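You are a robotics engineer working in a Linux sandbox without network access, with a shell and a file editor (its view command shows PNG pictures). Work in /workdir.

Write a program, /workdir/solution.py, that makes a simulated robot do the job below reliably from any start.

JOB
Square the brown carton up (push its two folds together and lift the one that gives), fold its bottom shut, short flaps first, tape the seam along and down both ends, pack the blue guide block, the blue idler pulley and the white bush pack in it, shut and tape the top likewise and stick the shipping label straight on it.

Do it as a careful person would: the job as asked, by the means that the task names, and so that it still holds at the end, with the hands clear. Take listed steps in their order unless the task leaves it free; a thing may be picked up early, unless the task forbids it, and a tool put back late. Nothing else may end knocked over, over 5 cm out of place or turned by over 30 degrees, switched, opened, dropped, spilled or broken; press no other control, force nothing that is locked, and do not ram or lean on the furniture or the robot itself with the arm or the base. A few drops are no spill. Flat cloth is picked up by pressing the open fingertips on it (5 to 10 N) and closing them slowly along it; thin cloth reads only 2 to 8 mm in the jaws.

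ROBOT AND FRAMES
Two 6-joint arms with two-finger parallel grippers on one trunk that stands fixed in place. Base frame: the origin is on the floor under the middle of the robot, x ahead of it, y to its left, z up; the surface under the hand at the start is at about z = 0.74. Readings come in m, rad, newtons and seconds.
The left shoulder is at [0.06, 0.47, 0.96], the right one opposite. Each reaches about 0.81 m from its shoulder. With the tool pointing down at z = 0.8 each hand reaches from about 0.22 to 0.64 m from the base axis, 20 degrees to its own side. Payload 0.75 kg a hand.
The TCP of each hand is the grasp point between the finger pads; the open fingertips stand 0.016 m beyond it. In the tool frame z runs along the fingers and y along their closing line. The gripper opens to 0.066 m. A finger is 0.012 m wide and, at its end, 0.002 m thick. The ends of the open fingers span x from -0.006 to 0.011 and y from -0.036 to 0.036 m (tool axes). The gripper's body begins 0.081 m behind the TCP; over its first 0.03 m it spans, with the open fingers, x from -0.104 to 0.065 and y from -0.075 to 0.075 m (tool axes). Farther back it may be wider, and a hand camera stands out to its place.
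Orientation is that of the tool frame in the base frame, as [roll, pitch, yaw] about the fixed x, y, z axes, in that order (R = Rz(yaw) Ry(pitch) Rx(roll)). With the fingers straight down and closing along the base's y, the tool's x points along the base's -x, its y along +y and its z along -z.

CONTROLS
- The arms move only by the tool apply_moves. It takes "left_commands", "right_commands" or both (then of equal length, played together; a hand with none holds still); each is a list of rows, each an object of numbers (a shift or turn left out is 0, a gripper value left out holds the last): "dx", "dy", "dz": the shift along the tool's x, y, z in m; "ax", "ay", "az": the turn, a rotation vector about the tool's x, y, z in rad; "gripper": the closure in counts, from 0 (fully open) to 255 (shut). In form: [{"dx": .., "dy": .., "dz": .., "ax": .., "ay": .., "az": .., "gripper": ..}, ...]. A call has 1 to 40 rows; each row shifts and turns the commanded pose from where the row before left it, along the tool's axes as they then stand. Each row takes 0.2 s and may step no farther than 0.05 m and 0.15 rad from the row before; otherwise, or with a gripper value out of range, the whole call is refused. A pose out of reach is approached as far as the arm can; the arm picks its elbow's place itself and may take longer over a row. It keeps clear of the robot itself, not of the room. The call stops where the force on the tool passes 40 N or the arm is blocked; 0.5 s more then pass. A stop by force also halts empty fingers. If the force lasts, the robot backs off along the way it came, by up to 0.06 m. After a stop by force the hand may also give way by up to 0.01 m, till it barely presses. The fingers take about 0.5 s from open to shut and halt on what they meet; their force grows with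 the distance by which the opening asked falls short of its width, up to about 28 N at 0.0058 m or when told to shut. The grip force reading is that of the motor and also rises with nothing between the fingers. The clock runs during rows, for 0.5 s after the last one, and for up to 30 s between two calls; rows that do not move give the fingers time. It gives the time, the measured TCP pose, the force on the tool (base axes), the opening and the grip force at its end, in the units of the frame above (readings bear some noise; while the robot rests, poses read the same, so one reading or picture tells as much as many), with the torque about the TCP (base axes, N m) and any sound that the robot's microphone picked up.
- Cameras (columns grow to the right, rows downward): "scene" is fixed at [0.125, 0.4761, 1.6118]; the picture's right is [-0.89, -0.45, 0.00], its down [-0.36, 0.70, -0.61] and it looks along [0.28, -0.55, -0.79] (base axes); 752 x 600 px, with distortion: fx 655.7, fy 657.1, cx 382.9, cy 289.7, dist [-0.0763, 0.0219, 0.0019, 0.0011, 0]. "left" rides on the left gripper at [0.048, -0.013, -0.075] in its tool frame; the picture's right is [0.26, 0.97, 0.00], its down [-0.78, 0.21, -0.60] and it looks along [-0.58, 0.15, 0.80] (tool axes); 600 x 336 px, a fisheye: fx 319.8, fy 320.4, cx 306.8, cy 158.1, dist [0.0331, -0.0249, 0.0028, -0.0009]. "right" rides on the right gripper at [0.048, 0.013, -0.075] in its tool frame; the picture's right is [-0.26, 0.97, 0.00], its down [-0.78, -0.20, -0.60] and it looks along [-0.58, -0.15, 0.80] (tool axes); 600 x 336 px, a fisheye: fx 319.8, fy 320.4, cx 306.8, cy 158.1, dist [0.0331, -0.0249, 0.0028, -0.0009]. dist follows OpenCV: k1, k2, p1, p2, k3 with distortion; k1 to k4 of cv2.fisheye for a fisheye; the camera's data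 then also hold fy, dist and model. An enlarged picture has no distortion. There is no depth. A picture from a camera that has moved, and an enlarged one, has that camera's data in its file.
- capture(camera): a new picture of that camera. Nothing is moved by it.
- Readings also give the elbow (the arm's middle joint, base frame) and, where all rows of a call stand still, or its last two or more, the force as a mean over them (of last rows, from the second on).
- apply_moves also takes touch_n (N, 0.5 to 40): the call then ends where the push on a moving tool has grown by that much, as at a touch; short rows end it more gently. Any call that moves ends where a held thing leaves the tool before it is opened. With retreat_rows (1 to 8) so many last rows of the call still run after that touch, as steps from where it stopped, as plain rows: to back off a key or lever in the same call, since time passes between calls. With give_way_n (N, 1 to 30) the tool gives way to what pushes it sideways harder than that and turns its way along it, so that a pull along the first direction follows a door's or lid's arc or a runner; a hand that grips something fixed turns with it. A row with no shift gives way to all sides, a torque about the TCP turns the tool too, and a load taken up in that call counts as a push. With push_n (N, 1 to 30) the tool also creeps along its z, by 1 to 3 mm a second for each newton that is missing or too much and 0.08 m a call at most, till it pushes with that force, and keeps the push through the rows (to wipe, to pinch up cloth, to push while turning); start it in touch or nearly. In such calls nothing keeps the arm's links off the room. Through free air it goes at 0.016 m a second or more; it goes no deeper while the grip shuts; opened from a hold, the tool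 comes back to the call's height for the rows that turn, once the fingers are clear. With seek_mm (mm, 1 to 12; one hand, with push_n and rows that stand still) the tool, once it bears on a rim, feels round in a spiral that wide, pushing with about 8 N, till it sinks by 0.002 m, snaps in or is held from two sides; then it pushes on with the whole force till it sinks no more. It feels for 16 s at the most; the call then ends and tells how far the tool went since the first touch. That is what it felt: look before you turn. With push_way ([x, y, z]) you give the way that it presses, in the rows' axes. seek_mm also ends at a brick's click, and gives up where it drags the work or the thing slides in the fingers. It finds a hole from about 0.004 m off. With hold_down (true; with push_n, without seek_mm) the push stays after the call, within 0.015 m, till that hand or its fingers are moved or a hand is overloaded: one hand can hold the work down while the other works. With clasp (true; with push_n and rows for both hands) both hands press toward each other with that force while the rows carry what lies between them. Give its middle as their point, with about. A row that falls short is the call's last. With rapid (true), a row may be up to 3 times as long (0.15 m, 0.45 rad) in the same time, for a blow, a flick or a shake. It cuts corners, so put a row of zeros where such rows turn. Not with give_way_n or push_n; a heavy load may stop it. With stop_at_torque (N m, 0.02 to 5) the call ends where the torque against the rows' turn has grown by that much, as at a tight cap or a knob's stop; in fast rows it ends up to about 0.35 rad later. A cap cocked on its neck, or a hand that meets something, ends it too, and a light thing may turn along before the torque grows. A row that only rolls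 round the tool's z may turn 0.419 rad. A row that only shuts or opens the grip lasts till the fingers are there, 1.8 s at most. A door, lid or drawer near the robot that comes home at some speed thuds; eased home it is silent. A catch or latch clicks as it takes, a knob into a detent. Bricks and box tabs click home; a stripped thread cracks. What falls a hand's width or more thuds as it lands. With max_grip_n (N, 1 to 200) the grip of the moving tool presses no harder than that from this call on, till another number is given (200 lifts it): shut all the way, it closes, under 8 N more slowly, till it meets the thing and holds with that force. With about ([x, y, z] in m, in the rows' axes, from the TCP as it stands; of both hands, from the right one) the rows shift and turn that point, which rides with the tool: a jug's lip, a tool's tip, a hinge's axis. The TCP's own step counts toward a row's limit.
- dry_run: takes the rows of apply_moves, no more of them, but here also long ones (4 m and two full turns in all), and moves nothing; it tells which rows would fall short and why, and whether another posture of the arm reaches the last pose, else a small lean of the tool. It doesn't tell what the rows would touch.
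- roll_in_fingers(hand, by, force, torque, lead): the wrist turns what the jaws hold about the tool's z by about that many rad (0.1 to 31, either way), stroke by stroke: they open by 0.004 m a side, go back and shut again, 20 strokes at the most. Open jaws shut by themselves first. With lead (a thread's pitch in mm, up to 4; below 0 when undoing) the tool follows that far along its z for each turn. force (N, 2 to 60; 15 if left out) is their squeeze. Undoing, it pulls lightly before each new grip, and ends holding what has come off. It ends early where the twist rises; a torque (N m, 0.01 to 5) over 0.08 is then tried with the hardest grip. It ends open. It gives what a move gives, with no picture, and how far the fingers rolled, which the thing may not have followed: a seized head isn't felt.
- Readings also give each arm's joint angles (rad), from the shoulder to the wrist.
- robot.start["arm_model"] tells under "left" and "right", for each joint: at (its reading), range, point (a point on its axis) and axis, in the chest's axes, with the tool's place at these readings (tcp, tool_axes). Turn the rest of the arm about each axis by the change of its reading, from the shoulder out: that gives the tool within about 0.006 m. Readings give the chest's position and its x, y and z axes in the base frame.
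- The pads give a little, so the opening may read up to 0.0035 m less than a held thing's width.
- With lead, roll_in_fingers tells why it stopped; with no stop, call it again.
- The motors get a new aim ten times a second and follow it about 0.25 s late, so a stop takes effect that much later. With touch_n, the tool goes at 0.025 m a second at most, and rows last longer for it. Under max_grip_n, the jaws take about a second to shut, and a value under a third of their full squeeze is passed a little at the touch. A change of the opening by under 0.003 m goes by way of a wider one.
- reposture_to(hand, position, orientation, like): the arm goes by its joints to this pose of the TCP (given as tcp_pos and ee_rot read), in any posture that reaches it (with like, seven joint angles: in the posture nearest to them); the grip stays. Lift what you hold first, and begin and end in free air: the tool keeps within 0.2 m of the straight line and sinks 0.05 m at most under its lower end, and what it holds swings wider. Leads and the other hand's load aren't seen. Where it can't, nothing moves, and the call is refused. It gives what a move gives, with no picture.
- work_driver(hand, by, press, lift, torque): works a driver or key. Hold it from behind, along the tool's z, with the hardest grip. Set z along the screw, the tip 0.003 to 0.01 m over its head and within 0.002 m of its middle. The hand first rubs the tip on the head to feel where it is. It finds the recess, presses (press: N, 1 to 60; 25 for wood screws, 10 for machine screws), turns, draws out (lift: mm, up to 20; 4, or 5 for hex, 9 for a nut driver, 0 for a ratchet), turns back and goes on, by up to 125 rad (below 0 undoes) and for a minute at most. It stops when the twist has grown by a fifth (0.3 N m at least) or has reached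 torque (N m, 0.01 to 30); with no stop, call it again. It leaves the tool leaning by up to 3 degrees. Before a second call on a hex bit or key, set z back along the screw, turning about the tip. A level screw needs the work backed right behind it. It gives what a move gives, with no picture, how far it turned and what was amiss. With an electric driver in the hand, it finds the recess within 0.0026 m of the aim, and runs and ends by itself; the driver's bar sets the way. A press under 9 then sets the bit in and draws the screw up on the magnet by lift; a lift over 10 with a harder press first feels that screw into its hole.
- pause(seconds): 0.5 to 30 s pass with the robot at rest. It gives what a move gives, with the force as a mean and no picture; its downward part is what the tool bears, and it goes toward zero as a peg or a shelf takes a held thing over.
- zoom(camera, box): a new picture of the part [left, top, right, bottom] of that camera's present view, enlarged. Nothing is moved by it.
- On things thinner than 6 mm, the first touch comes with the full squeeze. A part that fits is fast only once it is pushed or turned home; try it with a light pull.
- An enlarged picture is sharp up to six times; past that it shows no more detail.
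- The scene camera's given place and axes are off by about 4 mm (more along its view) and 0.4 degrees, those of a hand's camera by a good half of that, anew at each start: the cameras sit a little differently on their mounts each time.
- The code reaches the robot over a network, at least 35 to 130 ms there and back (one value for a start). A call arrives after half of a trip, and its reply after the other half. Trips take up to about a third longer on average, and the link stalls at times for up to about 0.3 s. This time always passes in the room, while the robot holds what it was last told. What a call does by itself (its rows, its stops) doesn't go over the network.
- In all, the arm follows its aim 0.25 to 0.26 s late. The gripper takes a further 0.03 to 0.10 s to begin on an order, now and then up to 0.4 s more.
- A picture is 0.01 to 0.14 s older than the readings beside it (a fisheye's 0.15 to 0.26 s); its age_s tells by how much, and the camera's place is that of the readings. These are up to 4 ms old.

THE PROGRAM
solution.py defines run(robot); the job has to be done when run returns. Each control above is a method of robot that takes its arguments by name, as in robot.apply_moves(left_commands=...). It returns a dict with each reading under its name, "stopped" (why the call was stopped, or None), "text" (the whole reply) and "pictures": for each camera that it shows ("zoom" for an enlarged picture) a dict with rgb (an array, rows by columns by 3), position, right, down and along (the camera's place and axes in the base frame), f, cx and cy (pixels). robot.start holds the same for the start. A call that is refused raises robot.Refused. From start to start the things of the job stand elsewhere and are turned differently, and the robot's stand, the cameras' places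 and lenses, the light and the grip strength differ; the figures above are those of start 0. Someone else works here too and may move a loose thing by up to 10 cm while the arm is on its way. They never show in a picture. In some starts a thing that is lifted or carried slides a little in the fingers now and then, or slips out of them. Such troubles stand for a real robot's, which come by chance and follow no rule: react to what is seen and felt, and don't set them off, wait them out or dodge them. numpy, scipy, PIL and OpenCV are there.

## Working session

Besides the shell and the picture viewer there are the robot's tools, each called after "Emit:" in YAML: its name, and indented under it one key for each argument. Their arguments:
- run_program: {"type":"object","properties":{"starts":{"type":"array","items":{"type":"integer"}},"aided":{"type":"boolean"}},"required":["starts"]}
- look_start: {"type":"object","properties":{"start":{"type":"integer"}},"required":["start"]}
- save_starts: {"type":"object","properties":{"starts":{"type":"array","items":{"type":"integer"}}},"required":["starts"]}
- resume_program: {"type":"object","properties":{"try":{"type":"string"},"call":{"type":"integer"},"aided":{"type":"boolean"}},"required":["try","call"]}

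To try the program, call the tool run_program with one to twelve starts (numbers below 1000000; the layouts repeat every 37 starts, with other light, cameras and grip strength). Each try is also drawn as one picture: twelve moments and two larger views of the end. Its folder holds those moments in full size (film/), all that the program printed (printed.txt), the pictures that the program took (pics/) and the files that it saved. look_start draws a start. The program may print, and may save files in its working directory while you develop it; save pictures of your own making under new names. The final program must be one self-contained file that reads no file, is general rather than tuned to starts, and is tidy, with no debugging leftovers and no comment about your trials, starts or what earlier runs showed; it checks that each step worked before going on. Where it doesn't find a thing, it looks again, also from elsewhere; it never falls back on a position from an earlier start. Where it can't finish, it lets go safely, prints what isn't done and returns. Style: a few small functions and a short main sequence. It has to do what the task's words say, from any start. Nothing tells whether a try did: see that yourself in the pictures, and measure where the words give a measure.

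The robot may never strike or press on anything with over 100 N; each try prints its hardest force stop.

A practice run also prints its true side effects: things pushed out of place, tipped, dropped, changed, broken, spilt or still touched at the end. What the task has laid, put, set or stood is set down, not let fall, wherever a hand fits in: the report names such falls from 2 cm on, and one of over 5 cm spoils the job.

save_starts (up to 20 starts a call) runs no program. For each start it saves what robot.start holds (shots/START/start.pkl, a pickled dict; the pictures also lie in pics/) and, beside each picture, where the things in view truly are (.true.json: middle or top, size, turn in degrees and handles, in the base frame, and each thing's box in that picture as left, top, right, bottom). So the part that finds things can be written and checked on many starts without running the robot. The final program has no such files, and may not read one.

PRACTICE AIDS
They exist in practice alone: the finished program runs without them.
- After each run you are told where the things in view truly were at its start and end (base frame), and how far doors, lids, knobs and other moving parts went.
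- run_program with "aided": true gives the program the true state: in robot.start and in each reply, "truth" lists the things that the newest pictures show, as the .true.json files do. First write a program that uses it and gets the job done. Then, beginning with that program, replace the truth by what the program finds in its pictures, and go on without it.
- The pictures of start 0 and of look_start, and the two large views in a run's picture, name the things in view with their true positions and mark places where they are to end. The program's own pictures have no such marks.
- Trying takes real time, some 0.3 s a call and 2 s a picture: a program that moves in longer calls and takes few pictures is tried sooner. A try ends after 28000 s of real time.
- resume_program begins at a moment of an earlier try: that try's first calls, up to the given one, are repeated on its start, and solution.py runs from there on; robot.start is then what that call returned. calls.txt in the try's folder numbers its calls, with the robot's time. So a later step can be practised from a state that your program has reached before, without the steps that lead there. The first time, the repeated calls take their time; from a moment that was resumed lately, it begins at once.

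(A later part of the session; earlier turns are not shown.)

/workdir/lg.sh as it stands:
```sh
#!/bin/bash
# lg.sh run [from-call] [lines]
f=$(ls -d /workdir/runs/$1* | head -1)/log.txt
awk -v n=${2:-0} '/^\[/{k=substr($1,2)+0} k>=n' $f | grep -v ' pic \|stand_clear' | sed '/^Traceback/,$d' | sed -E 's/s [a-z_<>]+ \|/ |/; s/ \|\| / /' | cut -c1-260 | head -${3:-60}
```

```bash
cd /workdir; ls; wc -l src/*.py; cat src/h_tape.py
```

```text
__pycache__
build.py
dev.py
extra.py
fake.py
hook.py
kin.py
lg.sh
mock.py
mont.py
offline.py
pics
q.py
rf.sh
runs
shots
sol.py
solution.py
sq.sh
src
start0
sub.py
tl.sh
tmp
truth.py
v.sh
  482 src/a_core.py
  203 src/b_vision.py
  208 src/c_bench.py
  195 src/d_goods.py
  152 src/e_gun.py
  175 src/f_erect.py
  115 src/g_flaps.py
  126 src/h_tape.py
   82 src/i_pack.py
   77 src/j_label.py
   56 src/z_main.py
 1871 total
# ------------------------------------------------------------------ taping

ROLLER_RADIUS, HANDLE_END = 0.013, vec(-0.18, -0.027, 0.029)
SHOWN = -0.135, 0.045, 95
TAPE_LEG = np.linspace(0.005, 0.045, 12)


def rolling(hold, place, top, along, up, slant, forwards=0, down=0):
    """The gun with its roller by the seam, slanted up from the seam's direction and pressed on."""
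    axes = place.axes @ turn(X, slant) @ np.column_stack([-Y, Z, -X])
    return gun_pose(hold, place.at(0, along, top + up), axes, place.axes @ (0, forwards, -down))


def tape_ways(hold, place, top):
    """For the right end, the top and the left end: the gun's way there, its way along, and which way it presses."""
    edge, lift = HALF_LENGTH + CARD, ROLLER_RADIUS
    end = edge + lift
    faces = (([(-end - 0.03, 0.02, 148), (-end - 0.02, -0.042, 148), (-end, -0.042, 148, 8)],
              [(-end, 0.008, 150, 8), (-end, 0.034, 145, 4)], Y),
             ([(-0.1, 0.03, 115), (-0.1, lift, 98, 0, 11)], [(-0.04, lift, 88, 0, 11)], -Z),
             ([], [(edge, lift, 80, 0, 11)], -Z),
             ([(end + 0.004, lift, 60), (end + 0.002, -0.01, 38), (end - 0.006, -0.014, 33, -8)],
              [(end - 0.006, -0.068, 33, -8), (end + 0.02, -0.065, 35), (end + 0.07, -0.05, 60), (end + 0.1, 0, 80)], -Y))
    return [([rolling(hold, place, top, *stage) for stage in there], [rolling(hold, place, top, *stage) for stage in along],
             place.axes @ way) for there, along, way in faces]


def pressing_top(arm, place, top, x, y, swing, gap, force):
    """Waypoints that bring the fingertips down on the shut carton."""
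    down = Pose(place.at(x, y, top + 0.006), arm.radial(place.at(), 48 + min(swing, 0) / 3, swing), gap, -force * Z, speed=SLOW)
    return within_reach(arm, [down.slack(0.09 * Z), down.slack(0.05 * Z), down.but(0.02 * Z), down])


def seen_hold(bench, place, top):
    """How the gun lies in the right hand, from where the left camera sees its roller over the seam; or None."""
    def taped(across, low, high):
        patch = cuboid(across, [SHOWN[0]], top + SHOWN[1] + np.arange(low, high, 0.002))
        return view.sample("tape", place.to_world(shifts[:, None] + patch)).mean(axis=1)

    view = bench.look(bench.left)
    shifts = cuboid(np.arange(-0.05, 0.05, 0.001), [0], np.arange(-0.03, 0.03, 0.002))
    band, flank = np.arange(-0.022, 0.023, 0.002), np.arange(0.025, 0.032, 0.002)
    merit = taped(band, -0.01, 0.02) - taped([*flank, *-flank], -0.01, 0.02) - taped(band, -0.022, -0.013)
    if merit.max() < 0.4:
        return None
    across, _, up = shifts[merit.argmax()] - (bench.right.pose.tip - bench.right.aim.tip) @ place.axes
    droop = rotation(-Y * across / (ROLLER - HANDLE_END)[0])
    return Pose(HANDLE_END + droop @ (GUN_HOLD.tip - HANDLE_END) + up * X, droop @ GUN_HOLD.axes)


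def roll_tape(bench, faces, aside):
    """Roll the gun over the faces unless it snags or is lost; the left hand steps aside for it half way."""
    left, right = bench.arms

    def follows(way):
        return bench.move({right: way}) and has_gun(right) and (right.aim.tip - right.pose.tip) @ faces[0][2] < 0.03

    for there, along, push in faces:
        if there:
            right.trim = ZERO
            if not follows(there):
                return
        else:
            bench.move({left: aside})
        bench.bear(right, push)
        if not follows(along):
            return


def run_tape(bench, place, top):
    left, right = bench.arms
    beside, shown = rolling(GUN_HOLD, place, top, -0.19, 0.07, 90), rolling(GUN_HOLD, place, top, *SHOWN)
    astride = pressing_top(left, place, top, 0, 0.07, 15, OPEN, 11)
    aside = pressing_top(left, place, top, 0.065, 0.02, -25, SHUT, 13)
    take_gun(bench)
    bench.travel({left: astride + aside}, TABLE + top + 0.11)
    bench.move({left: astride})
    bench.travel({right: sum((there + along for there, along, _ in tape_ways(GUN_HOLD, place, top)), [beside, shown])}, TABLE)
    bench.move({right: [shown]})
    hold = has_gun(right) and seen_hold(bench, place, top)
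    if hold:
        roll_tape(bench, tape_ways(hold, place, top), [astride[1], astride[1].but(gap=SHUT), *aside[1:]])
    above = rolling(GUN_HOLD, place, top, np.clip(place.to_local(right.aim.tip)[1], -0.18, 0.18), 0.07, 90)
    bench.move({right: [above]})
    bench.move({left: [left.aim.slack(0.05 * Z), aside[0].but(place.axes @ (0.1, 0.04, 0), speed=FAST)]})
    bench.fold_up(left)
    bench.move({right: [beside.but(speed=0.12)]})


def view_of_end(bench, arm, place, height):
    """A view of the carton's end wall on the arm's side, at this height."""
    target = place.at(0, arm.side * HALF_LENGTH, height)
    for out, up, across, roll in itertools.product((0.14, 0.1), (0.15, 0.2, 0.26), (0, -0.06, -0.12, 0.06), (0, 40, -40, 90, -90)):
        pose = eye_pose(arm, target + place.axes @ (across, arm.side * out, up), target, roll)
        if pose.tip[2] > bench.headroom - 0.01 and arm.reaches(pose):
            bench.travel({arm: [pose]}, HIGH)
            view = bench.look(arm)
            bench.fold_up(arm)
            return view
    raise Failed("the end of the carton cannot be looked at")


def shows_tape(view, place, alongs, heights):
    """Whether the middle of a face is warmer in colour, or more glossy, than the card to both sides of it."""
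    def excess(tone):
        values = view.sample(tone, place.to_world(cuboid((-0.012, 0.012, -0.05, 0.05), alongs, heights))).reshape(2, 2, -1)
        return values[0].max(axis=0) - values[1].max(axis=0)

    return np.mean((excess("warm") > 0.08) | (excess("light") > 0.15)) > 0.7


def is_taped(bench, arm, place, top):
    """Whether tape runs along the arm's half of the seam and down that end."""
    view, end = view_of_end(bench, arm, place, top - 0.03), arm.side * (HALF_LENGTH + CARD)
    return shows_tape(view, place, np.linspace(end / 3, end, 16), [top]) and shows_tape(view, place, [end], top - TAPE_LEG)


def tape_seam(bench, top):
    place = placed(bench, STATION, top, LONG_IN)
    for _ in range(6):
        run_tape(bench, place, top)
        put_gun(bench, GUN_PARK)
        place = placed(bench, STATION, top, FLAPS_DOWN)
        if all(is_taped(bench, arm, place, top) for arm in bench.arms):
            return
    raise Failed("the tape does not stick")
```

```bash
cd /workdir; cat src/d_goods.py
```

```text
# ------------------------------------------------------------------ the goods

FEEDER = cuboid((-0.057, 0.087), (-0.06, 0.06), (0, LABEL_HEIGHT + 0.003))
WORK_ZONE = cuboid((0.1, 0.53), (-0.7, 0.17), (TABLE - 0.1, TABLE + 0.1))
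PACKING, OPEN_BOX = Place(0.37, 0, 20), standing_box(WALL + CARD, 0, 0, 0).corners
GRIP_HEIGHT = 0.008


def survey(bench):
    """Find the edges of the table and the things of the job."""
    bench.stand_clear(WHOLE_TABLE)
    grid = level_grid(vec(0.5, 0.2, TABLE), 80, 0.005)
    bare = cv2.medianBlur(bench.look().sample("table", grid), 5) > 0.5
    bench.table_front = grid[0, bare.sum(axis=0) > 20, 0].min()
    bench.table_left = grid[bare.sum(axis=1) > 20, 0, 1].max()
    for thing in (LABEL, *GOODS):
        bench.places[thing.name] = Place(0.42, 0.15, 0)
        bench.find([thing], 0.4, 90)
    bench.places[GUN.name] = Place(0.52, -0.55, 15)
    _, bench.gun_home = find_gun(bench)


def hand_points(gap):
    """Points on the outside of the hand, from between its fingertips."""
    fingers = [(x * (0.006 + 0.36 * up), side * (gap / 2 + thickness), -up) for up in np.arange(0, 0.08, 0.007)
               for thickness in (0.1 * up, 0.003 + 0.43 * up) for x in (-1, 0, 1) for side in (-1, 1)]
    return np.vstack([fingers, HAND_BODY, cylinder(0, 0, 0.04, (-0.16, -0.19, -0.22))])


def hand_room(pose, solids):
    """How far the hand keeps from the solids at the pose and on its way there."""
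    return clearance(np.vstack([pose.backed(back).to_world(hand_points(pose.gap)) for back in (0, 0.05)]), solids)


def obstacles(bench, thing):
    """The solids that the hand has to keep off when it handles this thing."""
    others = [LABEL._replace(solids=[FEEDER]), bench.carton, *GOODS]
    return [bench.places[other.name].to_world(other.corners) for other in others if other.name != thing.name]


def grips(thing):
    """Ways to hold the thing across its width, in its own frame, each with how far it is from plain and central."""
    length, width, _ = thing.size
    play = 0.6 * (length - width)
    for yaw, offset, lean in itertools.product(range(0, 360, 180 if play > 0.005 else 20), {0, play, -play}, (0, 25, -25)):
        grip = Pose(vec(offset, 0, GRIP_HEIGHT), pointing(yaw, 90 + lean), min(OPEN, width + 0.016))
        yield grip, abs(offset) / 20 + abs(lean) / 20000


def gripping(place, grip, cant=0):
    """Where the hand is when it holds a thing at the place by this grip; a canted hand reaches farther."""
    return Pose(place.to_world(grip.tip + 0.012 * abs(sin(cant)) * Z), place.axes @ turn(X, cant) @ grip.axes, grip.gap)


def grasps(arm, thing, place):
    """The poses in which the arm can take the thing, each with the grip that it gives and how awkward it is."""
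    for (grip, oddness), cant in itertools.product(grips(thing), (0, 12, -12, 24, -24)):
        pose = gripping(place, grip, cant)
        joints = arm.posture_for([pose.backed(0.06), pose, pose.but(0.04 * Z + 0.005 * unit(pose.tip - arm.shoulder))])
        if joints is not None:
            yield pose, grip, oddness + (abs(joints[5]) + 4 * abs(cant)) / 20000


def best_grasp(bench, thing, place):
    """The pose with most room for the hand, and the grip that it gives."""
    def merit(pose, _, awkwardness):
        room = hand_room(pose, solids)
        return min(room, 0.004) + min(room, 0.02) / 50 - awkwardness

    solids, options = obstacles(bench, thing), list(grasps(bench.left, thing, place))
    if not options:
        raise Failed(f"the {thing.name} is out of reach")
    return max(options, key=lambda option: merit(*option))[:2]


def packing_place(bench):
    return PACKING.clear_of(bench.places[LABEL.name].to_world(FEEDER), OPEN_BOX, 0.03, (-0.042, 0.008))


def is_hemmed_in(bench, thing, place):
    """Whether the label's feeder and the carton, where that is packed, leave the hand no room at the thing."""
    solids = bench.places[LABEL.name].to_world(FEEDER), packing_place(bench).to_world(OPEN_BOX)
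    return all(hand_room(pose, solids) < 0.004 for pose, _, _ in grasps(bench.left, thing, place))


def within_reach(arm, poses, *then, most=64):
    """The poses, leant away from the shoulder as far as the arm's reach demands."""
    across = turn(Z, bearing(poses[0].tip - arm.shoulder)) @ Y
    options = ([pose.but(axes=turn(across, -lean) @ pose.axes) for pose in poses] for lean in range(0, most + 1, 4))
    return next((leant for leant in options if arm.reaches(*leant, *then)), poses)


def overhead(arm, pose, height):
    return within_reach(arm, [pose.slack(height * Z, speed=FAST)], pose)[0]


def find_good(bench, thing):
    return bench.find(SHAPES[thing.name], 0.4, 90)


def hover_and_look(bench, thing):
    """Find the thing and look at it once more from above; give its shape and place."""
    arm = bench.left
    for _ in range(4):
        shape, place = find_good(bench, thing)
        grasp, _ = best_grasp(bench, shape, place)
        hover = grasp.but(0.05 * grasp.axes[:, 0] + (bench.headroom - TABLE) * Z, gap=OPEN)
        bench.travel({arm: [*within_reach(arm, [hover], grasp), grasp]}, bench.headroom)
        sighting = identify(bench.look(arm), SHAPES[thing.name], place, 0.03, 90)
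        if sighting:
            return sighting
    return find_good(bench, thing)


def holds(bench):
    return bench.load is not None and abs(bench.left.gap - bench.load[0].size[1] + 0.002) < 0.007


def first_lift(bench, thing, place):
    """The shift that takes the thing off the table and, where it lies by the feeder, out from under the label."""
    feeder = bench.places[LABEL.name]
    room = gap_between(place.to_world(thing.corners), feeder.to_world(FEEDER))
    return 0.033 * Z + np.clip(0.035 - room, 0, 0.025) * unit(place.at() - feeder.at())


def pick(bench, thing, unless=None):
    """Lift the thing with the left hand, and note its shape and the grip as the load; say whether that was done."""
    arm = bench.left
    for _ in range(6):
        shape, place = hover_and_look(bench, thing)
        if unless and unless(bench, shape, place):
            return False
        grasp, grip = best_grasp(bench, shape, place)
        approach = [overhead(arm, grasp.backed(0.05), 0.08), grasp.backed(0.035 + shape.roll / 3000)]
        bench.perform({arm: approach}, bench.headroom)
        if bench.settle(arm):
            bench.move({arm: [grasp.but(speed=SLOW)]})
        if arm.pose.tip[2] < grasp.tip[2] + 0.011:
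            shut, out = grasp.but(gap=SHUT), first_lift(bench, shape, place)
            bench.move({arm: [*[shut] * 4, shut.but(out * Z, speed=SLOW), *within_reach(arm, [shut.but(out), shut.but(out + 0.09 * Z)])]})
            bench.load = shape, grip.but(gap=SHUT)
            if holds(bench):
                return True
            bench.load = None
            if arm.gap > 0.01:
                bench.move({arm: [shut.but(out * Z), shut.but(0.005 * Z, speed=SLOW), grasp.but(0.005 * Z, gap=OPEN)]})
        bench.move({arm: [pose.but(gap=OPEN) for pose in approach[::-1]]})
    raise Failed(f"the {thing.name} cannot be picked up")


def free_spot(bench, shape, grip):
    """A place beside the work zone with room for the thing, and the hand's pose there: canted, to lay a tipped thing flat."""
    def merit(place, pose):
        corners = place.to_world(np.vstack([shape.corners, shape.corners + (0, -0.05 * (pose.axes.T @ place.axes)[2, 1], 0)]))
        margin = min(corners[:, 0].min() - bench.table_front, bench.table_left - corners[:, 1].max(),
                     clearance(corners, [WORK_ZONE]) + 0.01)
        if margin < 0.012 or not bench.left.reaches(pose.backed(0.04), pose, pose.but(0.12 * Z)):
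            return -1
        plain = Pose(place.at(z=GRIP_HEIGHT), pointing(bearing(pose.axes[:, 1]) - 90, 90), OPEN)
        room = min(clearance(corners, solids), hand_room(pose.but(gap=OPEN), solids), hand_room(plain, solids))
        return min(room, 0.03) + min(margin, 0.03) / 3 - place.y / 100

    solids = [*obstacles(bench, shape), packing_place(bench).to_world(OPEN_BOX)]
    places = [Place(*spot) for spot in cuboid(np.arange(0.3, 0.57, 0.02), np.arange(0.2, 0.5, 0.02), (0, 90, 180, 270))]
    options = [(place, gripping(place, grip, cant)) for place in places for cant in ((44, -44) if shape.roll else [0])]
    return max(options, key=lambda option: merit(*option))


def set_aside(bench):
    """Put the load of the left hand down where there is room."""
    arm, (place, down) = bench.left, free_spot(bench, *bench.load)
    down, away = down.but(0.002 * Z), down.backed(0.04, gap=OPEN, speed=SLOW)
    bench.travel({arm: [down.but(0.12 * Z), down]}, bench.headroom)
    if holds(bench):
        bench.move({arm: [down.but(0.04 * Z), down.but(push=-2 * Z, speed=SLOW)]})
        bench.move({arm: [arm.aim.slack(gap=OPEN)] * 2 + [away, overhead(arm, away, 0.09)]})
    bench.places[bench.load[0].name], bench.load = place, None


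def in_the_way(bench, thing):
    place = bench.places[thing.name]
    return clearance(place.to_world(thing.corners), [WORK_ZONE]) < -0.01 or is_hemmed_in(bench, thing, place)


def clear_goods(bench):
    """Move the goods away from where the carton is worked on."""
    for _ in range(9):
        pending = [thing for thing in GOODS if in_the_way(bench, thing)]
        if not pending:
            return
        pick(bench, max(pending, key=lambda thing: bench.places[thing.name].y))
        set_aside(bench)
        for thing in GOODS:
            find_good(bench, thing)
    raise Failed("the goods cannot be moved out of the way")
```

```bash
cd /workdir; ./lg.sh 125_start39 86 60 | cut -c1-260; ls runs/125_start39/my | head -120 | tr '\n' ' '
```

```text
[86] 163 | l 379,257,878 e -1,-3,0 f -0,-0,-3 o66 C 480,-238,747 y8 up-0 p0 w2
    see guide block28/0 375,254 y-90.0 m0.90 ERR -1,-6 y0.0
    see guide block52/90 369,263 y-104.5 m0.54 ERR -7,3 y-14.5
    see idler pulley26/0 546,255 y-102.0 m0.89 ERR -1,-5 y78.0
    see idler pulley54/90 538,264 y-139.0 m0.88 ERR -9,4 y41.0
    see bush pack30/0 550,87 y84.5 m0.81 ERR -1,-5 y-2.5
    see bush pack45/90 546,94 y71.0 m0.57 ERR -5,2 y-16.0
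    see bush pack70/90 536,103 y77.5 m0.42 ERR -15,11 y-9.5
    see bush pack30/0 550,87 y84.5 m0.80 ERR -1,-5 y-2.5
    see bush pack45/90 545,95 y68.5 m0.54 ERR -6,3 y-18.5
    see bush pack70/90 536,103 y75.0 m0.40 ERR -15,11 y-12.0
[96] 183 | l 552,123,890 e -1,1,-3 f -4,2,0 o66 C 480,-238,747 y8 up-0 p0 w2
    see bush pack30/0 550,87 y84.5 m0.81 ERR -1,-5 y-2.5
    see bush pack45/90 545,94 y68.5 m0.54 ERR -6,2 y-18.5
    see bush pack70/90 536,103 y76.5 m0.41 ERR -15,11 y-10.5
[102] 198 | l 552,120,892 e -1,-2,-1 f -4,3,-0 o66 C 480,-238,747 y8 up-0 p0 w2
    see bush pack30/0 550,87 y84.5 m0.83 ERR -1,-5 y-2.5
    see bush pack45/90 545,94 y68.5 m0.55 ERR -6,2 y-18.5
    see bush pack70/90 536,103 y77.0 m0.41 ERR -15,11 y-10.0
[108] 213 | l 552,119,889 e -1,-3,-4 f -5,3,-0 o66 C 480,-238,747 y8 up-0 p0 w2
    see bush pack30/0 549,87 y86.0 m0.82 ERR -2,-5 y-1.0
    see bush pack45/90 545,95 y68.5 m0.55 ERR -6,3 y-18.5
    see bush pack70/90 536,103 y77.0 m0.42 ERR -15,11 y-10.0
[114] 228 | l 550,118,891 e -2,-4,-2 f -3,3,0 o66 C 480,-238,747 y8 up-0 p0 w2
    see bush pack30/0 549,87 y85.0 m0.83 ERR -2,-5 y-2.0
    see bush pack45/90 545,95 y68.5 m0.56 ERR -6,3 y-18.5
    see bush pack70/90 536,103 y76.5 m0.43 ERR -15,11 y-10.5
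[120] 242 | l 527,70,876 e -1,-4,-2 f -4,4,1 o61 C 480,-238,747 y8 up-0 p0 w2
[121] 244 | l 532,68,784 e -1,-5,-0 f 0,-1,1 o61 C 480,-238,747 y8 up0 p0 w2
[122] 244 | l 533,77,777 e -1,3,-8 f 6,-5,-3 o61 C 480,-238,747 y8 up0 p0 w2
[123] 245 | l 535,74,780 e 1,1,-5 f -3,3,0 o61 C 480,-238,747 y8 up0 p0 w2
[124] 246 | l 550,70,756 e 2,-3,3 f -5,4,4 o61 C 480,-238,747 y8 up0 p0 w2
[125] 254 | l 522,71,867 e -1,-3,-9 f 0,0,-2 o0 C 480,-238,747 y8 up-0 p0 w2
[126] 256 | l 528,74,869 e -0,-0,-9 f 1,-1,-2 o66 C 480,-238,747 y8 up-0 p0 w2
    see bush pack30/0 573,83 y89.0 m0.79 ERR -2,-5 y-2.0
    see bush pack45/90 569,90 y71.0 m0.57 ERR -6,2 y-20.0
    see bush pack70/90 559,98 y81.5 m0.42 ERR -16,10 y-9.5
[130] 270 | l 573,113,891 e -1,-5,-2 f -4,3,0 o66 C 480,-238,747 y8 up-0 p0 w2
    see bush pack30/0 573,83 y89.0 m0.79 ERR -2,-5 y-2.0
    see bush pack45/90 569,90 y73.0 m0.56 ERR -6,2 y-18.0
    see bush pack70/90 559,98 y82.5 m0.41 ERR -16,10 y-8.5
[136] 285 | l 572,113,892 e -2,-5,-1 f -6,4,0 o66 C 480,-238,747 y8 up-0 p0 w2
    see bush pack30/0 573,83 y89.5 m0.77 ERR -2,-5 y-1.5
    see bush pack45/90 569,90 y71.0 m0.56 ERR -6,2 y-20.0
    see bush pack70/90 559,98 y82.5 m0.41 ERR -16,10 y-8.5
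[142] 301 | l 573,114,892 e -0,-4,-1 f -1,2,0 o66 C 480,-238,747 y8 up-0 p0 w2
    see bush pack30/0 573,83 y88.5 m0.77 ERR -2,-5 y-2.5
    see bush pack45/90 569,90 y73.0 m0.55 ERR -6,2 y-18.0
    see bush pack70/90 559,98 y79.0 m0.40 ERR -16,10 y-12.0
[148] 316 | l 573,115,893 e -1,-3,-0 f -4,2,-1 o66 C 480,-238,747 y8 up-0 p0 w2
    see bush pack30/0 574,83 y88.5 m0.78 ERR -1,-5 y-2.5
    see bush pack45/90 569,90 y71.0 m0.56 ERR -6,2 y-20.0
    see bush pack70/90 559,98 y80.5 m0.40 ERR -16,10 y-10.5
[154] 332 | l 553,65,879 e -0,-3,0 f -5,3,1 o61 C 480,-238,747 y8 up-0 p0 w2
[155] 333 | l 557,64,785 e -2,-4,0 f 1,-1,0 o61 C 480,-238,747 y8 up0 p0 w2
[156] 334 | l 560,68,783 e 0,-0,-2 f 2,-4,-1 o61 C 480,-238,747 y8 up0 p0 w2
[157] 335 | l 563,54,757 e -11,-14,4 f -17,10,9 o59 <pack 35,10,5 t0> C 480,-238,747 y8 up0 p-0 w2
[158] 343 | l 547,66,869 e -2,-2,-7 f 0,0,-2 o0 C 480,-238,747 y8 up0 p0 w2
[159] 345 | l 554,70,871 e 1,2,-8 f 0,-1,-3 o66 C 480,-238,747 y8 up-0 p0 w2
    see bush pack30/0 589,88 y95.0 m0.62 ERR -2,-5 y-2.0
003_scene.pkl 003_scene.png 005_scene.pkl 005_scene.png 007_scene.pkl 007_scene.png 010_left.pkl 010_left.png 013_left.pkl 013_left.png 016_left.pkl 016_left.png 019_left.pkl 019_left.png 022_left.pkl 022_left.png 025_left.pkl 025_left.png 030_right.pkl 030_right.png 033_right.pkl 033_right.png 036_right.pkl 036_right.png 039_right.pkl 039_right.png 042_right.pkl 042_right.png 045_right.pkl 045_right.png 049_scene.pkl 049_scene.png 051_scene.pkl 051_scene.png 054_scene.pkl 054_scene.png 056_scene.pkl 056_scene.png 058_scene.pkl 058_scene.png 060_scene.pkl 060_scene.png 062_scene.pkl 062_scene.png 065_right.pkl 065_right.png 068_scene.pkl 068_scene.png 071_right.pkl 071_right.png 075_scene.pkl 075_scene.png 078_left.pkl 078_left.png 089_scene.pkl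 089_scene.png 091_scene.pkl 091_scene.png 093_scene.pkl 093_scene.png 095_scene.pkl 095_scene.png 098_left.pkl 098_left.png 101_scene.pkl 101_scene.png 104_left.pkl 104_left.png 107_scene.pkl 107_scene.png 110_left.pkl 110_left.png 113_scene.pkl 113_scene.png 116_left.pkl 116_left.png 119_scene.pkl 119_scene.png 129_scene.pkl 129_scene.png 132_left.pkl 132_left.png 135_scene.pkl 135_scene.png 138_left.pkl 138_left.png 141_scene.pkl 141_scene.png 144_left.pkl 144_left.png 147_scene.pkl 147_scene.png 150_left.pkl 150_left.png 153_scene.pkl 153_scene.png 162_scene.pkl 162_scene.png 165_left.pkl 165_left.png 168_scene.pkl 168_scene.png 171_left.pkl 171_left.png 174_scene.pkl 174_scene.png 177_left.pkl 177_left.png 180_scene.pkl 180_scene.png 183_left.pkl 183_left.png 186_scene.pkl 186_scene.png 195_scene.pkl 195_scene.png 198_left.pkl 198_left.png 201_scene.pkl 201_scene.png 
```

```bash
cd /workdir; cat src/b_vision.py; sed -n 1,208p src/c_bench.py
```

```text
# ------------------------------------------------------------------ the things

HALF_LENGTH, HALF_WIDTH, WALL, FLAP, CARD = 0.12, 0.085, 0.101, 0.085, 0.0035
FOLD, FLAT_SIDE, SLOT = HALF_LENGTH + HALF_WIDTH, WALL / 2 + FLAP, HALF_LENGTH - HALF_WIDTH
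LABEL_HEIGHT = 0.075
ROLLER = vec(0.11, -0.061, 0.029)


class Thing(NamedTuple):
    """Something to look for: its colour, its convex parts, and the merit and share of marking that prove it."""
    name: str
    colour: str
    solids: list
    proof: float = 0.6
    marking: float = 0
    roll: float = 0

    @property
    def corners(self):
        return np.vstack(self.solids)

    @property
    def size(self):
        return np.ptp(self.corners, axis=0)

    def tipped(self, roll, pitch=0):
        """The thing as it rests on another of its sides."""
        solids = [(solid - self.size * Z / 2) @ (turn(Y, pitch) @ turn(X, roll)).T for solid in self.solids]
        lowest = np.vstack(solids)[:, 2].min()
        return self._replace(solids=[solid - lowest * Z for solid in solids], roll=roll)


BLOCK = Thing("guide block", "blue", [cuboid((-0.052, 0.052), (-0.026, 0.026), (0, 0.028))])
PULLEY = Thing("idler pulley", "blue", [cylinder(0, 0, 0.027, (0, 0.026))])
PACK = Thing("bush pack", "pale", [cuboid((-0.035, 0.035), (-0.0225, 0.0225), (0, 0.03))])
GOODS = BLOCK, PULLEY, PACK
LABEL = Thing("label", "white", [cuboid((-0.057, 0.057), (-0.038, 0.038), [LABEL_HEIGHT])])
FLAT = Thing("carton", "card", [cuboid((-FLAT_SIDE, FLAT_SIDE), (-0.203, 0.203), (0.002, 0.011))], 0.4)
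ROLL = cylinder(0, 0, 0.054, (0.005, 0.053))
GUN = Thing("tape gun", "gun", [ROLL, cuboid((-0.188, -0.06), (-0.038, -0.016), (0.014, 0.044))], 0.45, 0.1)
UNDER_PLATE = GUN._replace(solids=[ROLL[ROLL[:, 1] > 0.01], np.minimum(GUN.solids[1], (-0.083, 1, 1))])
SHAPES = {BLOCK.name: [BLOCK, BLOCK.tipped(90)],
          PULLEY.name: [PULLEY, PULLEY.tipped(90)],
          PACK.name: [PACK, PACK.tipped(90), PACK.tipped(90, 90)],
          GUN.name: [GUN, UNDER_PLATE.tipped(180), GUN.tipped(90, -6), GUN.tipped(-90, -21)]}


def lying_tube(angle):
    """The carton opened by an angle, in the frame in which it lay flat."""
    lower = cuboid((-FLAT_SIDE, FLAT_SIDE), (-SLOT, FOLD), [0.002])
    return Thing("carton", "card", [np.vstack([lower, lower + 2 * HALF_WIDTH * vec(0, -cos(angle), sin(angle))])], 0.4)


def standing_box(top, short, far, near):
    """The carton on end, with its upper short flaps and each long one folded in by these angles."""
    def side(xs, ys, inwards, angle):
        hinge = cuboid(xs, ys, [top])
        return cuboid(xs, ys, (0, top)), np.vstack([hinge, hinge + FLAP * (sin(angle) * inwards + cos(angle) * Z)])

    width, length = (vec(-1, 1) * (half + 0.7 * CARD) for half in (HALF_WIDTH, HALF_LENGTH))
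    bottom = [cuboid(width, length, [0])] if top < WALL + FLAP else []
    return Thing("carton", "card", [*side(width, length[1:], -Y, short), *side(width, length[:1], Y, short),
                                    *side(width[1:], length, -X, far), *side(width[:1], length, X, near), *bottom], 0.4)


# ------------------------------------------------------------------ vision

def tones(picture):
    """Brightness, warmth and yellowness; shade changes only the first."""
    red, green, blue = np.log(cv2.GaussianBlur(picture["rgb"].astype(np.float32), (0, 0), 1) + 4).transpose(2, 0, 1)
    return green, red - blue, 2 * green - red - blue


def table_tint(picture):
    """Warmth and yellowness of the table top as this camera renders them."""
    light, warm, yellow = tones(picture)
    plain = (np.abs(yellow - np.median(yellow)) < 0.15) & (light > 3.3)
    brown = plain & (warm > np.percentile(warm[plain], 93) - 0.2)
    return vec(np.median(warm[brown]), np.percentile(yellow[brown], 33))


def colour_maps(picture, tint):
    """For each colour 1 where it shows, more at a marking, -1 where it does not and 0 where the robot may hide it."""
    light, warm, yellow = tones(picture)
    warm, yellow = warm - tint[0], yellow - tint[1]
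    brown = np.abs(warm) < 0.22
    light = light - np.median(light[brown & (np.abs(yellow) < 0.04)])
    grey = (np.abs(warm + 0.62) < 0.36) & (np.abs(yellow) < 0.25)
    hidden = cv2.morphologyEx(grey.astype(np.uint8), cv2.MORPH_OPEN, np.ones((7, 7))) > 0
    green = (yellow > 0.35) & (np.abs(warm + 0.8) < 0.4)
    tape, red = (yellow > 0.2) & (warm > np.maximum(0.25, yellow - 0.05)), (yellow < -0.4) & (warm > 0.1)
    white = cv2.morphologyEx((grey & (light > 0.6)).astype(np.uint8), cv2.MORPH_CLOSE, np.ones((5, 5))) > 0
    elsewhere = np.where(hidden, 0.0, -1.0)
    return {"light": light,
            "warm": warm,
            "yellow": yellow,
            "shown": 1.0 - hidden,
            "table": 1.0 * (brown & (np.abs(yellow) < 0.06) & (light < 0.35)),
            "card": np.where((warm > -0.22) & ~tape, np.clip(yellow / 0.045 - 1, -1, 1), 0),
            "blue": np.where(warm < -1.2, 1, elsewhere),
            "pale": np.where(green, 3, np.where(grey & (light > -0.3), 1, elsewhere)),
            "white": np.where(white, 1.0, -1.0),
            "tape": cv2.morphologyEx(1.0 * tape, cv2.MORPH_CLOSE, np.ones((11, 11))),
            "gun": np.where(red, 2, np.where(tape, 1, elsewhere))}


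class View:
    """A picture, and where its camera truly was."""

    def __init__(self, picture, tint, table_left, arm=None):
        self.picture, self.table_left, self.arm, self.maps = picture, table_left, arm, colour_maps(picture, tint)
        self.mount = np.array(picture["position"]), np.column_stack([picture[k] for k in ("right", "down", "along")])
        if arm:
            self.read_joints = arm.read_joints
            self.mount = (arm.read_axes.T @ (self.mount[0] - arm.read_tcp) - TIP_BEYOND_TCP * Z,
                          arm.read_axes.T @ self.mount[1])

    def correct(self, scene_error):
        (position, axes), error = self.mount, self.arm.camera_error if self.arm else scene_error
        self.position, self.axes = position + axes @ error[:3], axes @ rotation(error[3:])
        if self.arm:
            tool = self.arm.forward(self.read_joints + self.arm.joint_error)
            self.position, self.axes = tool.to_world(self.position), tool.axes @ self.axes
        return self

    def project(self, points):
        lens, k = self.picture, self.picture["dist"]
        x, y, z = np.moveaxis((points - self.position) @ self.axes, -1, 0)
        if lens.get("model") == "fisheye":
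            off = np.hypot(x, y) + 1e-9
            angle = np.arctan2(off, z)
            gain = angle * np.polyval([*k[::-1], 1], np.minimum(angle, 1.4) ** 2) / off
            u, v = x * gain, y * gain
        else:
            x, y = x / z, y / z
            square = x * x + y * y
            gain = 1 + k[0] * square + k[1] * square ** 2 + 2 * (k[2] * y + k[3] * x)
            u, v = x * gain + k[3] * square, y * gain + k[2] * square
        return np.array([v * lens["fy"] + lens["cy"], u * lens["f"] + lens["cx"]])

    def sample(self, colour, points):
        return map_coordinates(self.maps[colour], self.project(points), order=1, output=np.float32)

    def blank(self, colour, solid):
        """Take no notice of a colour where the solid stands."""
        cv2.fillConvexPoly(self.maps[colour], cv2.convexHull(self.project(solid)[::-1].T.astype(np.int32)), 0)

    def along_rays(self, points, height):
        """Where the lines of sight through the points are at this height."""
        rays = points - self.position
        return self.position + rays * ((height - self.position[2]) / rays[..., 2])[..., None]


def level_grid(centre, half, cell):
    steps = np.arange(-half, half + 1) * cell
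    return centre + np.stack([*np.meshgrid(steps, steps), np.zeros((steps.size, steps.size))], axis=-1)


def silhouette(view, thing, place, centre, half, cell):
    """The cells of a level grid that the thing covers in the view, and a rim around them."""
    inside = np.zeros((2 * half + 1, 2 * half + 1), np.float32)
    for solid in thing.solids:
        cells = (view.along_rays(place.to_world(solid), centre[2]) - centre)[:, :2] / cell + half
        cv2.fillConvexPoly(inside, cv2.convexHull(np.round(cells * 16).astype(np.int32)), 1, shift=4)
    width = half // 10 * 2 + 1
    return inside, cv2.dilate(inside, cv2.getStructuringElement(cv2.MORPH_ELLIPSE, (width, width))) - inside


def match(view, thing, place, reach, yaws, half):
    """Slide and turn the thing's silhouette over the view; give the best place, its merit and the cell size."""
    centre = place.at(z=thing.corners[:, 2].mean())
    turned = np.vstack([place._replace(yaw=yaw).to_world(thing.corners) for yaw in yaws])
    cell = 1.15 * np.abs(view.along_rays(turned, centre[2]) - centre).max() / half
    slack = int(reach / cell) + 1
    grid = level_grid(centre, half + slack, cell)
    patch = view.sample(thing.colour, grid) * (grid[..., 1] < view.table_left + 0.03)
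    results, rim_weight = [], 3 if reach > 0.1 and not thing.marking else 1
    for yaw in yaws:
        inside, rim = silhouette(view, thing, place._replace(yaw=yaw), centre, half, cell)
        _, score, _, (column, row) = cv2.minMaxLoc(cv2.matchTemplate(patch, inside - rim_weight * rim, cv2.TM_CCORR))
        window = patch[row:row + len(inside), column:column + len(inside)]
        plain = np.clip(3 * cv2.blur(np.minimum(window, 1), (7, 7)), -1, 1)
        merit = np.average(plain, weights=inside) - np.average(plain > 0.6, weights=rim)
        merit *= np.average(window > 1, weights=inside) >= thing.marking
        results.append((score, merit, Place(place.x + (column - slack) * cell, place.y + (row - slack) * cell, yaw)))
    _, merit, place = max(results)
    return place, merit, cell


def locate(view, thing, place, reach, swing):
    """Find the thing within a reach and a swing of a place. Merit 1 is a whole, clean outline."""
    for half, step, next_swing in (20, 10, swing), (30, 6, 8), (60, 2, 2.5), (120, 0.5, 0):
        yaws = place.yaw + step * np.arange(-(swing // step), swing // step + 1)
        place, merit, cell = match(view, thing, place, reach, yaws, half)
        reach, swing = 4 * cell, min(swing, next_swing)
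    return place._replace(yaw=wrap(place.yaw)), merit


def identify(view, shapes, place, reach, swing):
    """The shape that fits the view best and its place, or None."""
    sightings = [(shape, *locate(view, shape, place, reach, swing)) for shape in shapes if view]
    proven = [(shape, seen, merit) for shape, seen, merit in sightings if merit > shape.proof]
    return max(proven, key=lambda sighting: sighting[2])[:2] if proven else None
# ------------------------------------------------------------------ the bench

HIGH, PARKED = 1.0, 1.05
MIDDLE = Place(0.45, -0.15, 0)
WHOLE_TABLE = cuboid((0.32, 0.6), (-0.55, -0.33, -0.1, 0.1, 0.3), [TABLE])


def folded(arm, waist):
    return Pose(vec(*arm.shoulder[:2], PARKED) + 0.27 * turn(Z, waist) @ X, pointing(waist, 90), OPEN)


def is_folded(arm, waist):
    return norm(folded(arm, waist).tip - arm.aim.tip) < 0.015


def sight_clearance(arm, joints, eye, points):
    """How far the arm stays from the lines of sight to the points."""
    bones = arm.skeleton(joints)[0]
    body = np.linspace(bones[:-1], bones[1:], 6).reshape(-1, 1, 3)
    return norm(body - np.linspace(eye, points, 30).reshape(-1, 3)).min()


def eye_pose(arm, eye, target, roll):
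    """The pose in which the hand's camera is at the eye and sees the target between the open fingers."""
    sight = unit(target - eye)
    axes = turn(sight, roll) @ frame(sight, target - arm.shoulder + Z) @ frame(vec(-0.72, 0.19 * arm.side, 0.66), -X).T
    return Pose(eye - axes @ (0.048, -0.013 * arm.side, -0.091), axes, OPEN)


class Bench(Rig):
    """The robot with its cameras, and where things were last seen."""

    def __init__(self, robot):
        super().__init__(robot)
        pictures = robot.start["pictures"]
        self.tints = {name: table_tint(picture) for name, picture in pictures.items()}
        self.scene_eye, self.scene_error = np.array(pictures["scene"]["position"]), np.zeros(6)
        self.places, self.carton = {}, FLAT
        self.table_front, self.table_left = -np.inf, np.inf
        self.gun_home = self.load = None

    @property
    def headroom(self):
        """The height at which the fingertips pass over everything on the table."""
        return TABLE + max(0.14, self.carton.size[2] + 0.045)

    def look(self, arm=None):
        """A view from the arm's camera, or else from the scene camera."""
        name = arm.name if arm else "scene"
        self.wait(0.6)
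        picture = self.call("capture", camera=name)["pictures"][name]
        return View(picture, self.tints[name], self.table_left, arm).correct(self.scene_error)

    def fold_up(self, *arms):
        """Take the arms up and out of each other's way."""
        self.travel({arm: [folded(arm, 0)] for arm in arms if not is_folded(arm, np.degrees(arm.joints[0]))}, PARKED)

    def stand_clear(self, points):
        """Fold both arms up where they hide none of the points from the scene camera."""
        def merit(arm, waist):
            joints = arm.posture_for([folded(arm, waist)])
            room = sight_clearance(arm, joints, self.scene_eye, points)
            return min(room, 0.09) - 0.003 * abs(joints[0] - arm.joints[0])

        waists = {arm: max(arm.side * vec(-105, -20, 0, 10, 40), key=lambda waist: merit(arm, waist)) for arm in self.arms}
        self.travel({arm: [folded(arm, waist)] for arm, waist in waists.items() if not is_folded(arm, waist)}, PARKED)

    def look_closely(self, arm, target, height, rolls=(0, 40, -40, 90, -90), aside=0, back=0.05):
        """A view of the target from the arm's camera, or None where the arm cannot bring it there."""
        home = turn(Z, bearing(arm.shoulder - target)) @ X
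        for nearer, roll in itertools.product(np.arange(0, 0.5, 0.04), rolls):
            pose = eye_pose(arm, target + back * turn(Z, aside) @ home + nearer * home + height * Z, target, roll)
            joints = arm.posture_for([pose])
            if joints is not None and 0.25 < abs(joints[4]) < 1.9 and pose.tip[0] < 0.58 and pose.tip[1] > -0.62:
                self.travel({arm: [pose]}, HIGH)
                return self.look(arm)
        return None

    def views_of(self, points):
        """The scene with the arms out of it, then the table spot by spot from their cameras."""
        self.stand_clear(points)
        yield self.look()
        middle = points.mean(axis=0)
        for target in middle, *sorted(WHOLE_TABLE, key=lambda spot: norm(spot - middle)):
            arm = min(self.arms, key=lambda arm: norm(arm.shoulder - target))
            self.fold_up(self.other(arm))
            yield self.look_closely(arm, target, 0.38)

    def find(self, shapes, reach, swing):
        """Which of its shapes a thing has now and where it is, sought around where it was."""
        name, place = shapes[0].name, self.places[shapes[0].name]
        for view in self.views_of(place.to_world(shapes[0].corners)):
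            if view and name != FLAT.name:
                view.blank(shapes[0].colour, self.places[FLAT.name].to_world(self.carton.corners))
            sighting = identify(view, shapes, place, reach, swing)
            if sighting:
                self.places[name] = sighting[1]
                return sighting
        raise Failed(f"the {name} is not to be seen")


# ------------------------------------------------------------------ calibration

def flat_outline():
    """Points on the edges of the flat carton's upper layer, and the outward normals there."""
    short, long, crease = FLAT_SIDE - CARD, FLAT_SIDE, WALL / 2
    end, near, far = FOLD - CARD, SLOT + 0.0045, SLOT - 0.0045
    edges = [((0, FOLD), (crease, FOLD), Y), ((crease, end), (short, end), Y), ((short, end), (short, near), X),
             ((short, near), (crease, near), -Y), ((crease, far), (long, far), Y), ((long, far), (long, -end), X),
             ((long, -end), (crease, -end), -Y), ((crease, -FOLD), (0, -FOLD), -Y)]
    half = np.array([((x, y, np.interp(y, (SLOT, FOLD), (0.013, 0.0075))) + 0.0012 * normal, normal)
                     for a, b, normal in edges for x, y in np.linspace(a, b, int(norm(vec(*a) - b) / 0.008))[1:-1]])
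    return np.concatenate([half, half * (-1, 1, 1)]).swapaxes(0, 1)


OUTLINE, OUTWARD = flat_outline()
VIEWPOINTS = [(0.34, -130, 0, 0), (0.29, -75, -40, 0.2), (0.4, -25, 40, 0),
              (0.29, 25, 0, 0.3), (0.38, 75, 40, 0.2), (0.31, 130, -20, 0)]
JOINT_SPREAD = vec(0.02, 0.017, 0.016, 0.055, 0.017, 0.03)
CAMERA_SPREAD = vec(0.004, 0.004, 0.007, 0.007, 0.007, 0.007)
ERROR_SPREAD = np.r_[np.tile(np.r_[JOINT_SPREAD, 0.55 * CAMERA_SPREAD], 2), CAMERA_SPREAD, 0.1, 0.1, 20]


def edge_rays(view, place, reach):
    """Which outline points show as edges near where the place puts them, and the camera's rays to them."""
    points, normals = place.to_world(OUTLINE), OUTWARD @ place.axes.T
    probes = points + np.linspace(-reach, reach, 60)[:, None, None] * normals

    def beyond(colour, distance):
        return view.sample(colour, probes + distance * normals)

    if reach > 0.015:
        drop = sum(beyond("card", -distance) - beyond("card", distance) for distance in (0.002, 0.005, 0.008)) - 4
    else:
        drop = np.exp(beyond("light", -0.002)) - np.exp(beyond("light", 0.002)) - 0.15
        drop *= (beyond("card", -0.005) > -0.3) & (np.sum(unit(view.position - points) * normals, axis=1) < 0.35)
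    edges = probes[drop.argmax(axis=0), np.arange(len(points))]
    good = (drop.max(axis=0) > 0) & (view.sample("shown", edges + 0.006 * normals) > 0.9)
    return good, (edges[good] - view.position) @ view.axes


def fit_errors(bench, views, place):
    """Find the joint and camera errors that make all views agree on the flat carton; say whether they do."""
    def adopt(scaled):
        errors = scaled * ERROR_SPREAD
        for arm, own in zip(bench.arms, errors[:24].reshape(2, 12)):
            arm.joint_error, arm.camera_error = own[:6], own[6:]
        bench.scene_error = errors[24:30]
        for view in views:
            view.correct(bench.scene_error)
        return Place(*(errors[30:] + place))

    def misses(scaled):
        now, lengths = adopt(scaled), []
        for view, (good, rays) in zip(views, sightings):
            hits = now.to_local(view.along_rays(view.position + rays @ view.axes.T, TABLE + OUTLINE[good, 2]))
            lengths.append(np.sum((hits - OUTLINE[good]) * OUTWARD[good], axis=1))
        return np.concatenate(lengths)

    def cost(scaled):
        miss = misses(scaled)
        return np.r_[miss / np.sqrt(1 + np.abs(miss) / (0.2 * reach)) / 0.002, scaled]

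    scaled = np.zeros(len(ERROR_SPREAD))
    for reach in 0.03, 0.02, 0.01, 0.005:
        seen = adopt(scaled)
        sightings = [edge_rays(view, locate(view, FLAT, seen, 0.09, 12)[0] if reach > 0.025 else seen, reach) for view in views]
        scaled = least_squares(cost, scaled, ftol=1e-4).x
    bench.places[FLAT.name] = adopt(scaled)
    return np.percentile(np.abs(misses(scaled)), 75) < 0.0016 and np.percentile([good.mean() for good, _ in sightings], 25) > 0.25


def find_flat(bench, reach):
    """The flat carton, with its y towards the fold that is nearer to the slots in its upper side."""
    (_, place), view = bench.find([FLAT], reach, 90), bench.look()
    slots = vec(*(cuboid((-0.12, -0.1, -0.08, 0.08, 0.1, 0.12), [y], [0.012]) for y in np.arange(0.02, 0.05, 0.001)))
    bench.places[FLAT.name] = min(place, place._replace(yaw=wrap(place.yaw + 180)),
                                  key=lambda turned: view.sample("light", turned.to_world(slots)).mean(axis=1).min())
    return bench.places[FLAT.name]


def match_tints(bench, arm, views, scene):
    """Take the table's tint in a hand's camera from the spots where the scene camera sees it bare."""
    grid = level_grid(MIDDLE.at(), 50, 0.01)
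    bare = grid[cv2.blur(scene.sample("table", grid), (7, 7)) > 0.7]
    warm, yellow, shown = (np.concatenate([view.sample(key, bare) for view in views]) for key in ("warm", "yellow", "shown"))
    plain = (shown > 0.9) & (np.abs(warm) < 0.25)
    bench.tints[arm.name] += vec(np.median(warm[plain]), np.median(yellow[plain]))
    for view in views:
        view.maps = colour_maps(view.picture, bench.tints[arm.name])


def calibrate(bench):
    """Learn where the hands and cameras truly are by looking at the flat carton from many sides."""
    bench.places[FLAT.name] = MIDDLE
    for twist in 0, 25, -25:
        place, views = find_flat(bench, 0.4), [bench.look()]
        for arm in bench.arms:
            own = list(filter(None, [bench.look_closely(arm, place.at(), height, roll + twist + vec(0, 20, -20), aside, back)
                                     for height, roll, aside, back in VIEWPOINTS]))
            match_tints(bench, arm, own, views[0])
            views += own
            bench.fold_up(arm)
        if find_flat(bench, 0.2).is_near(place, 0.005, 2) and fit_errors(bench, views, place):
            for arm in bench.arms:
                arm.aim_here()
            return
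    raise Failed("the cameras do not agree on the flat carton")
```

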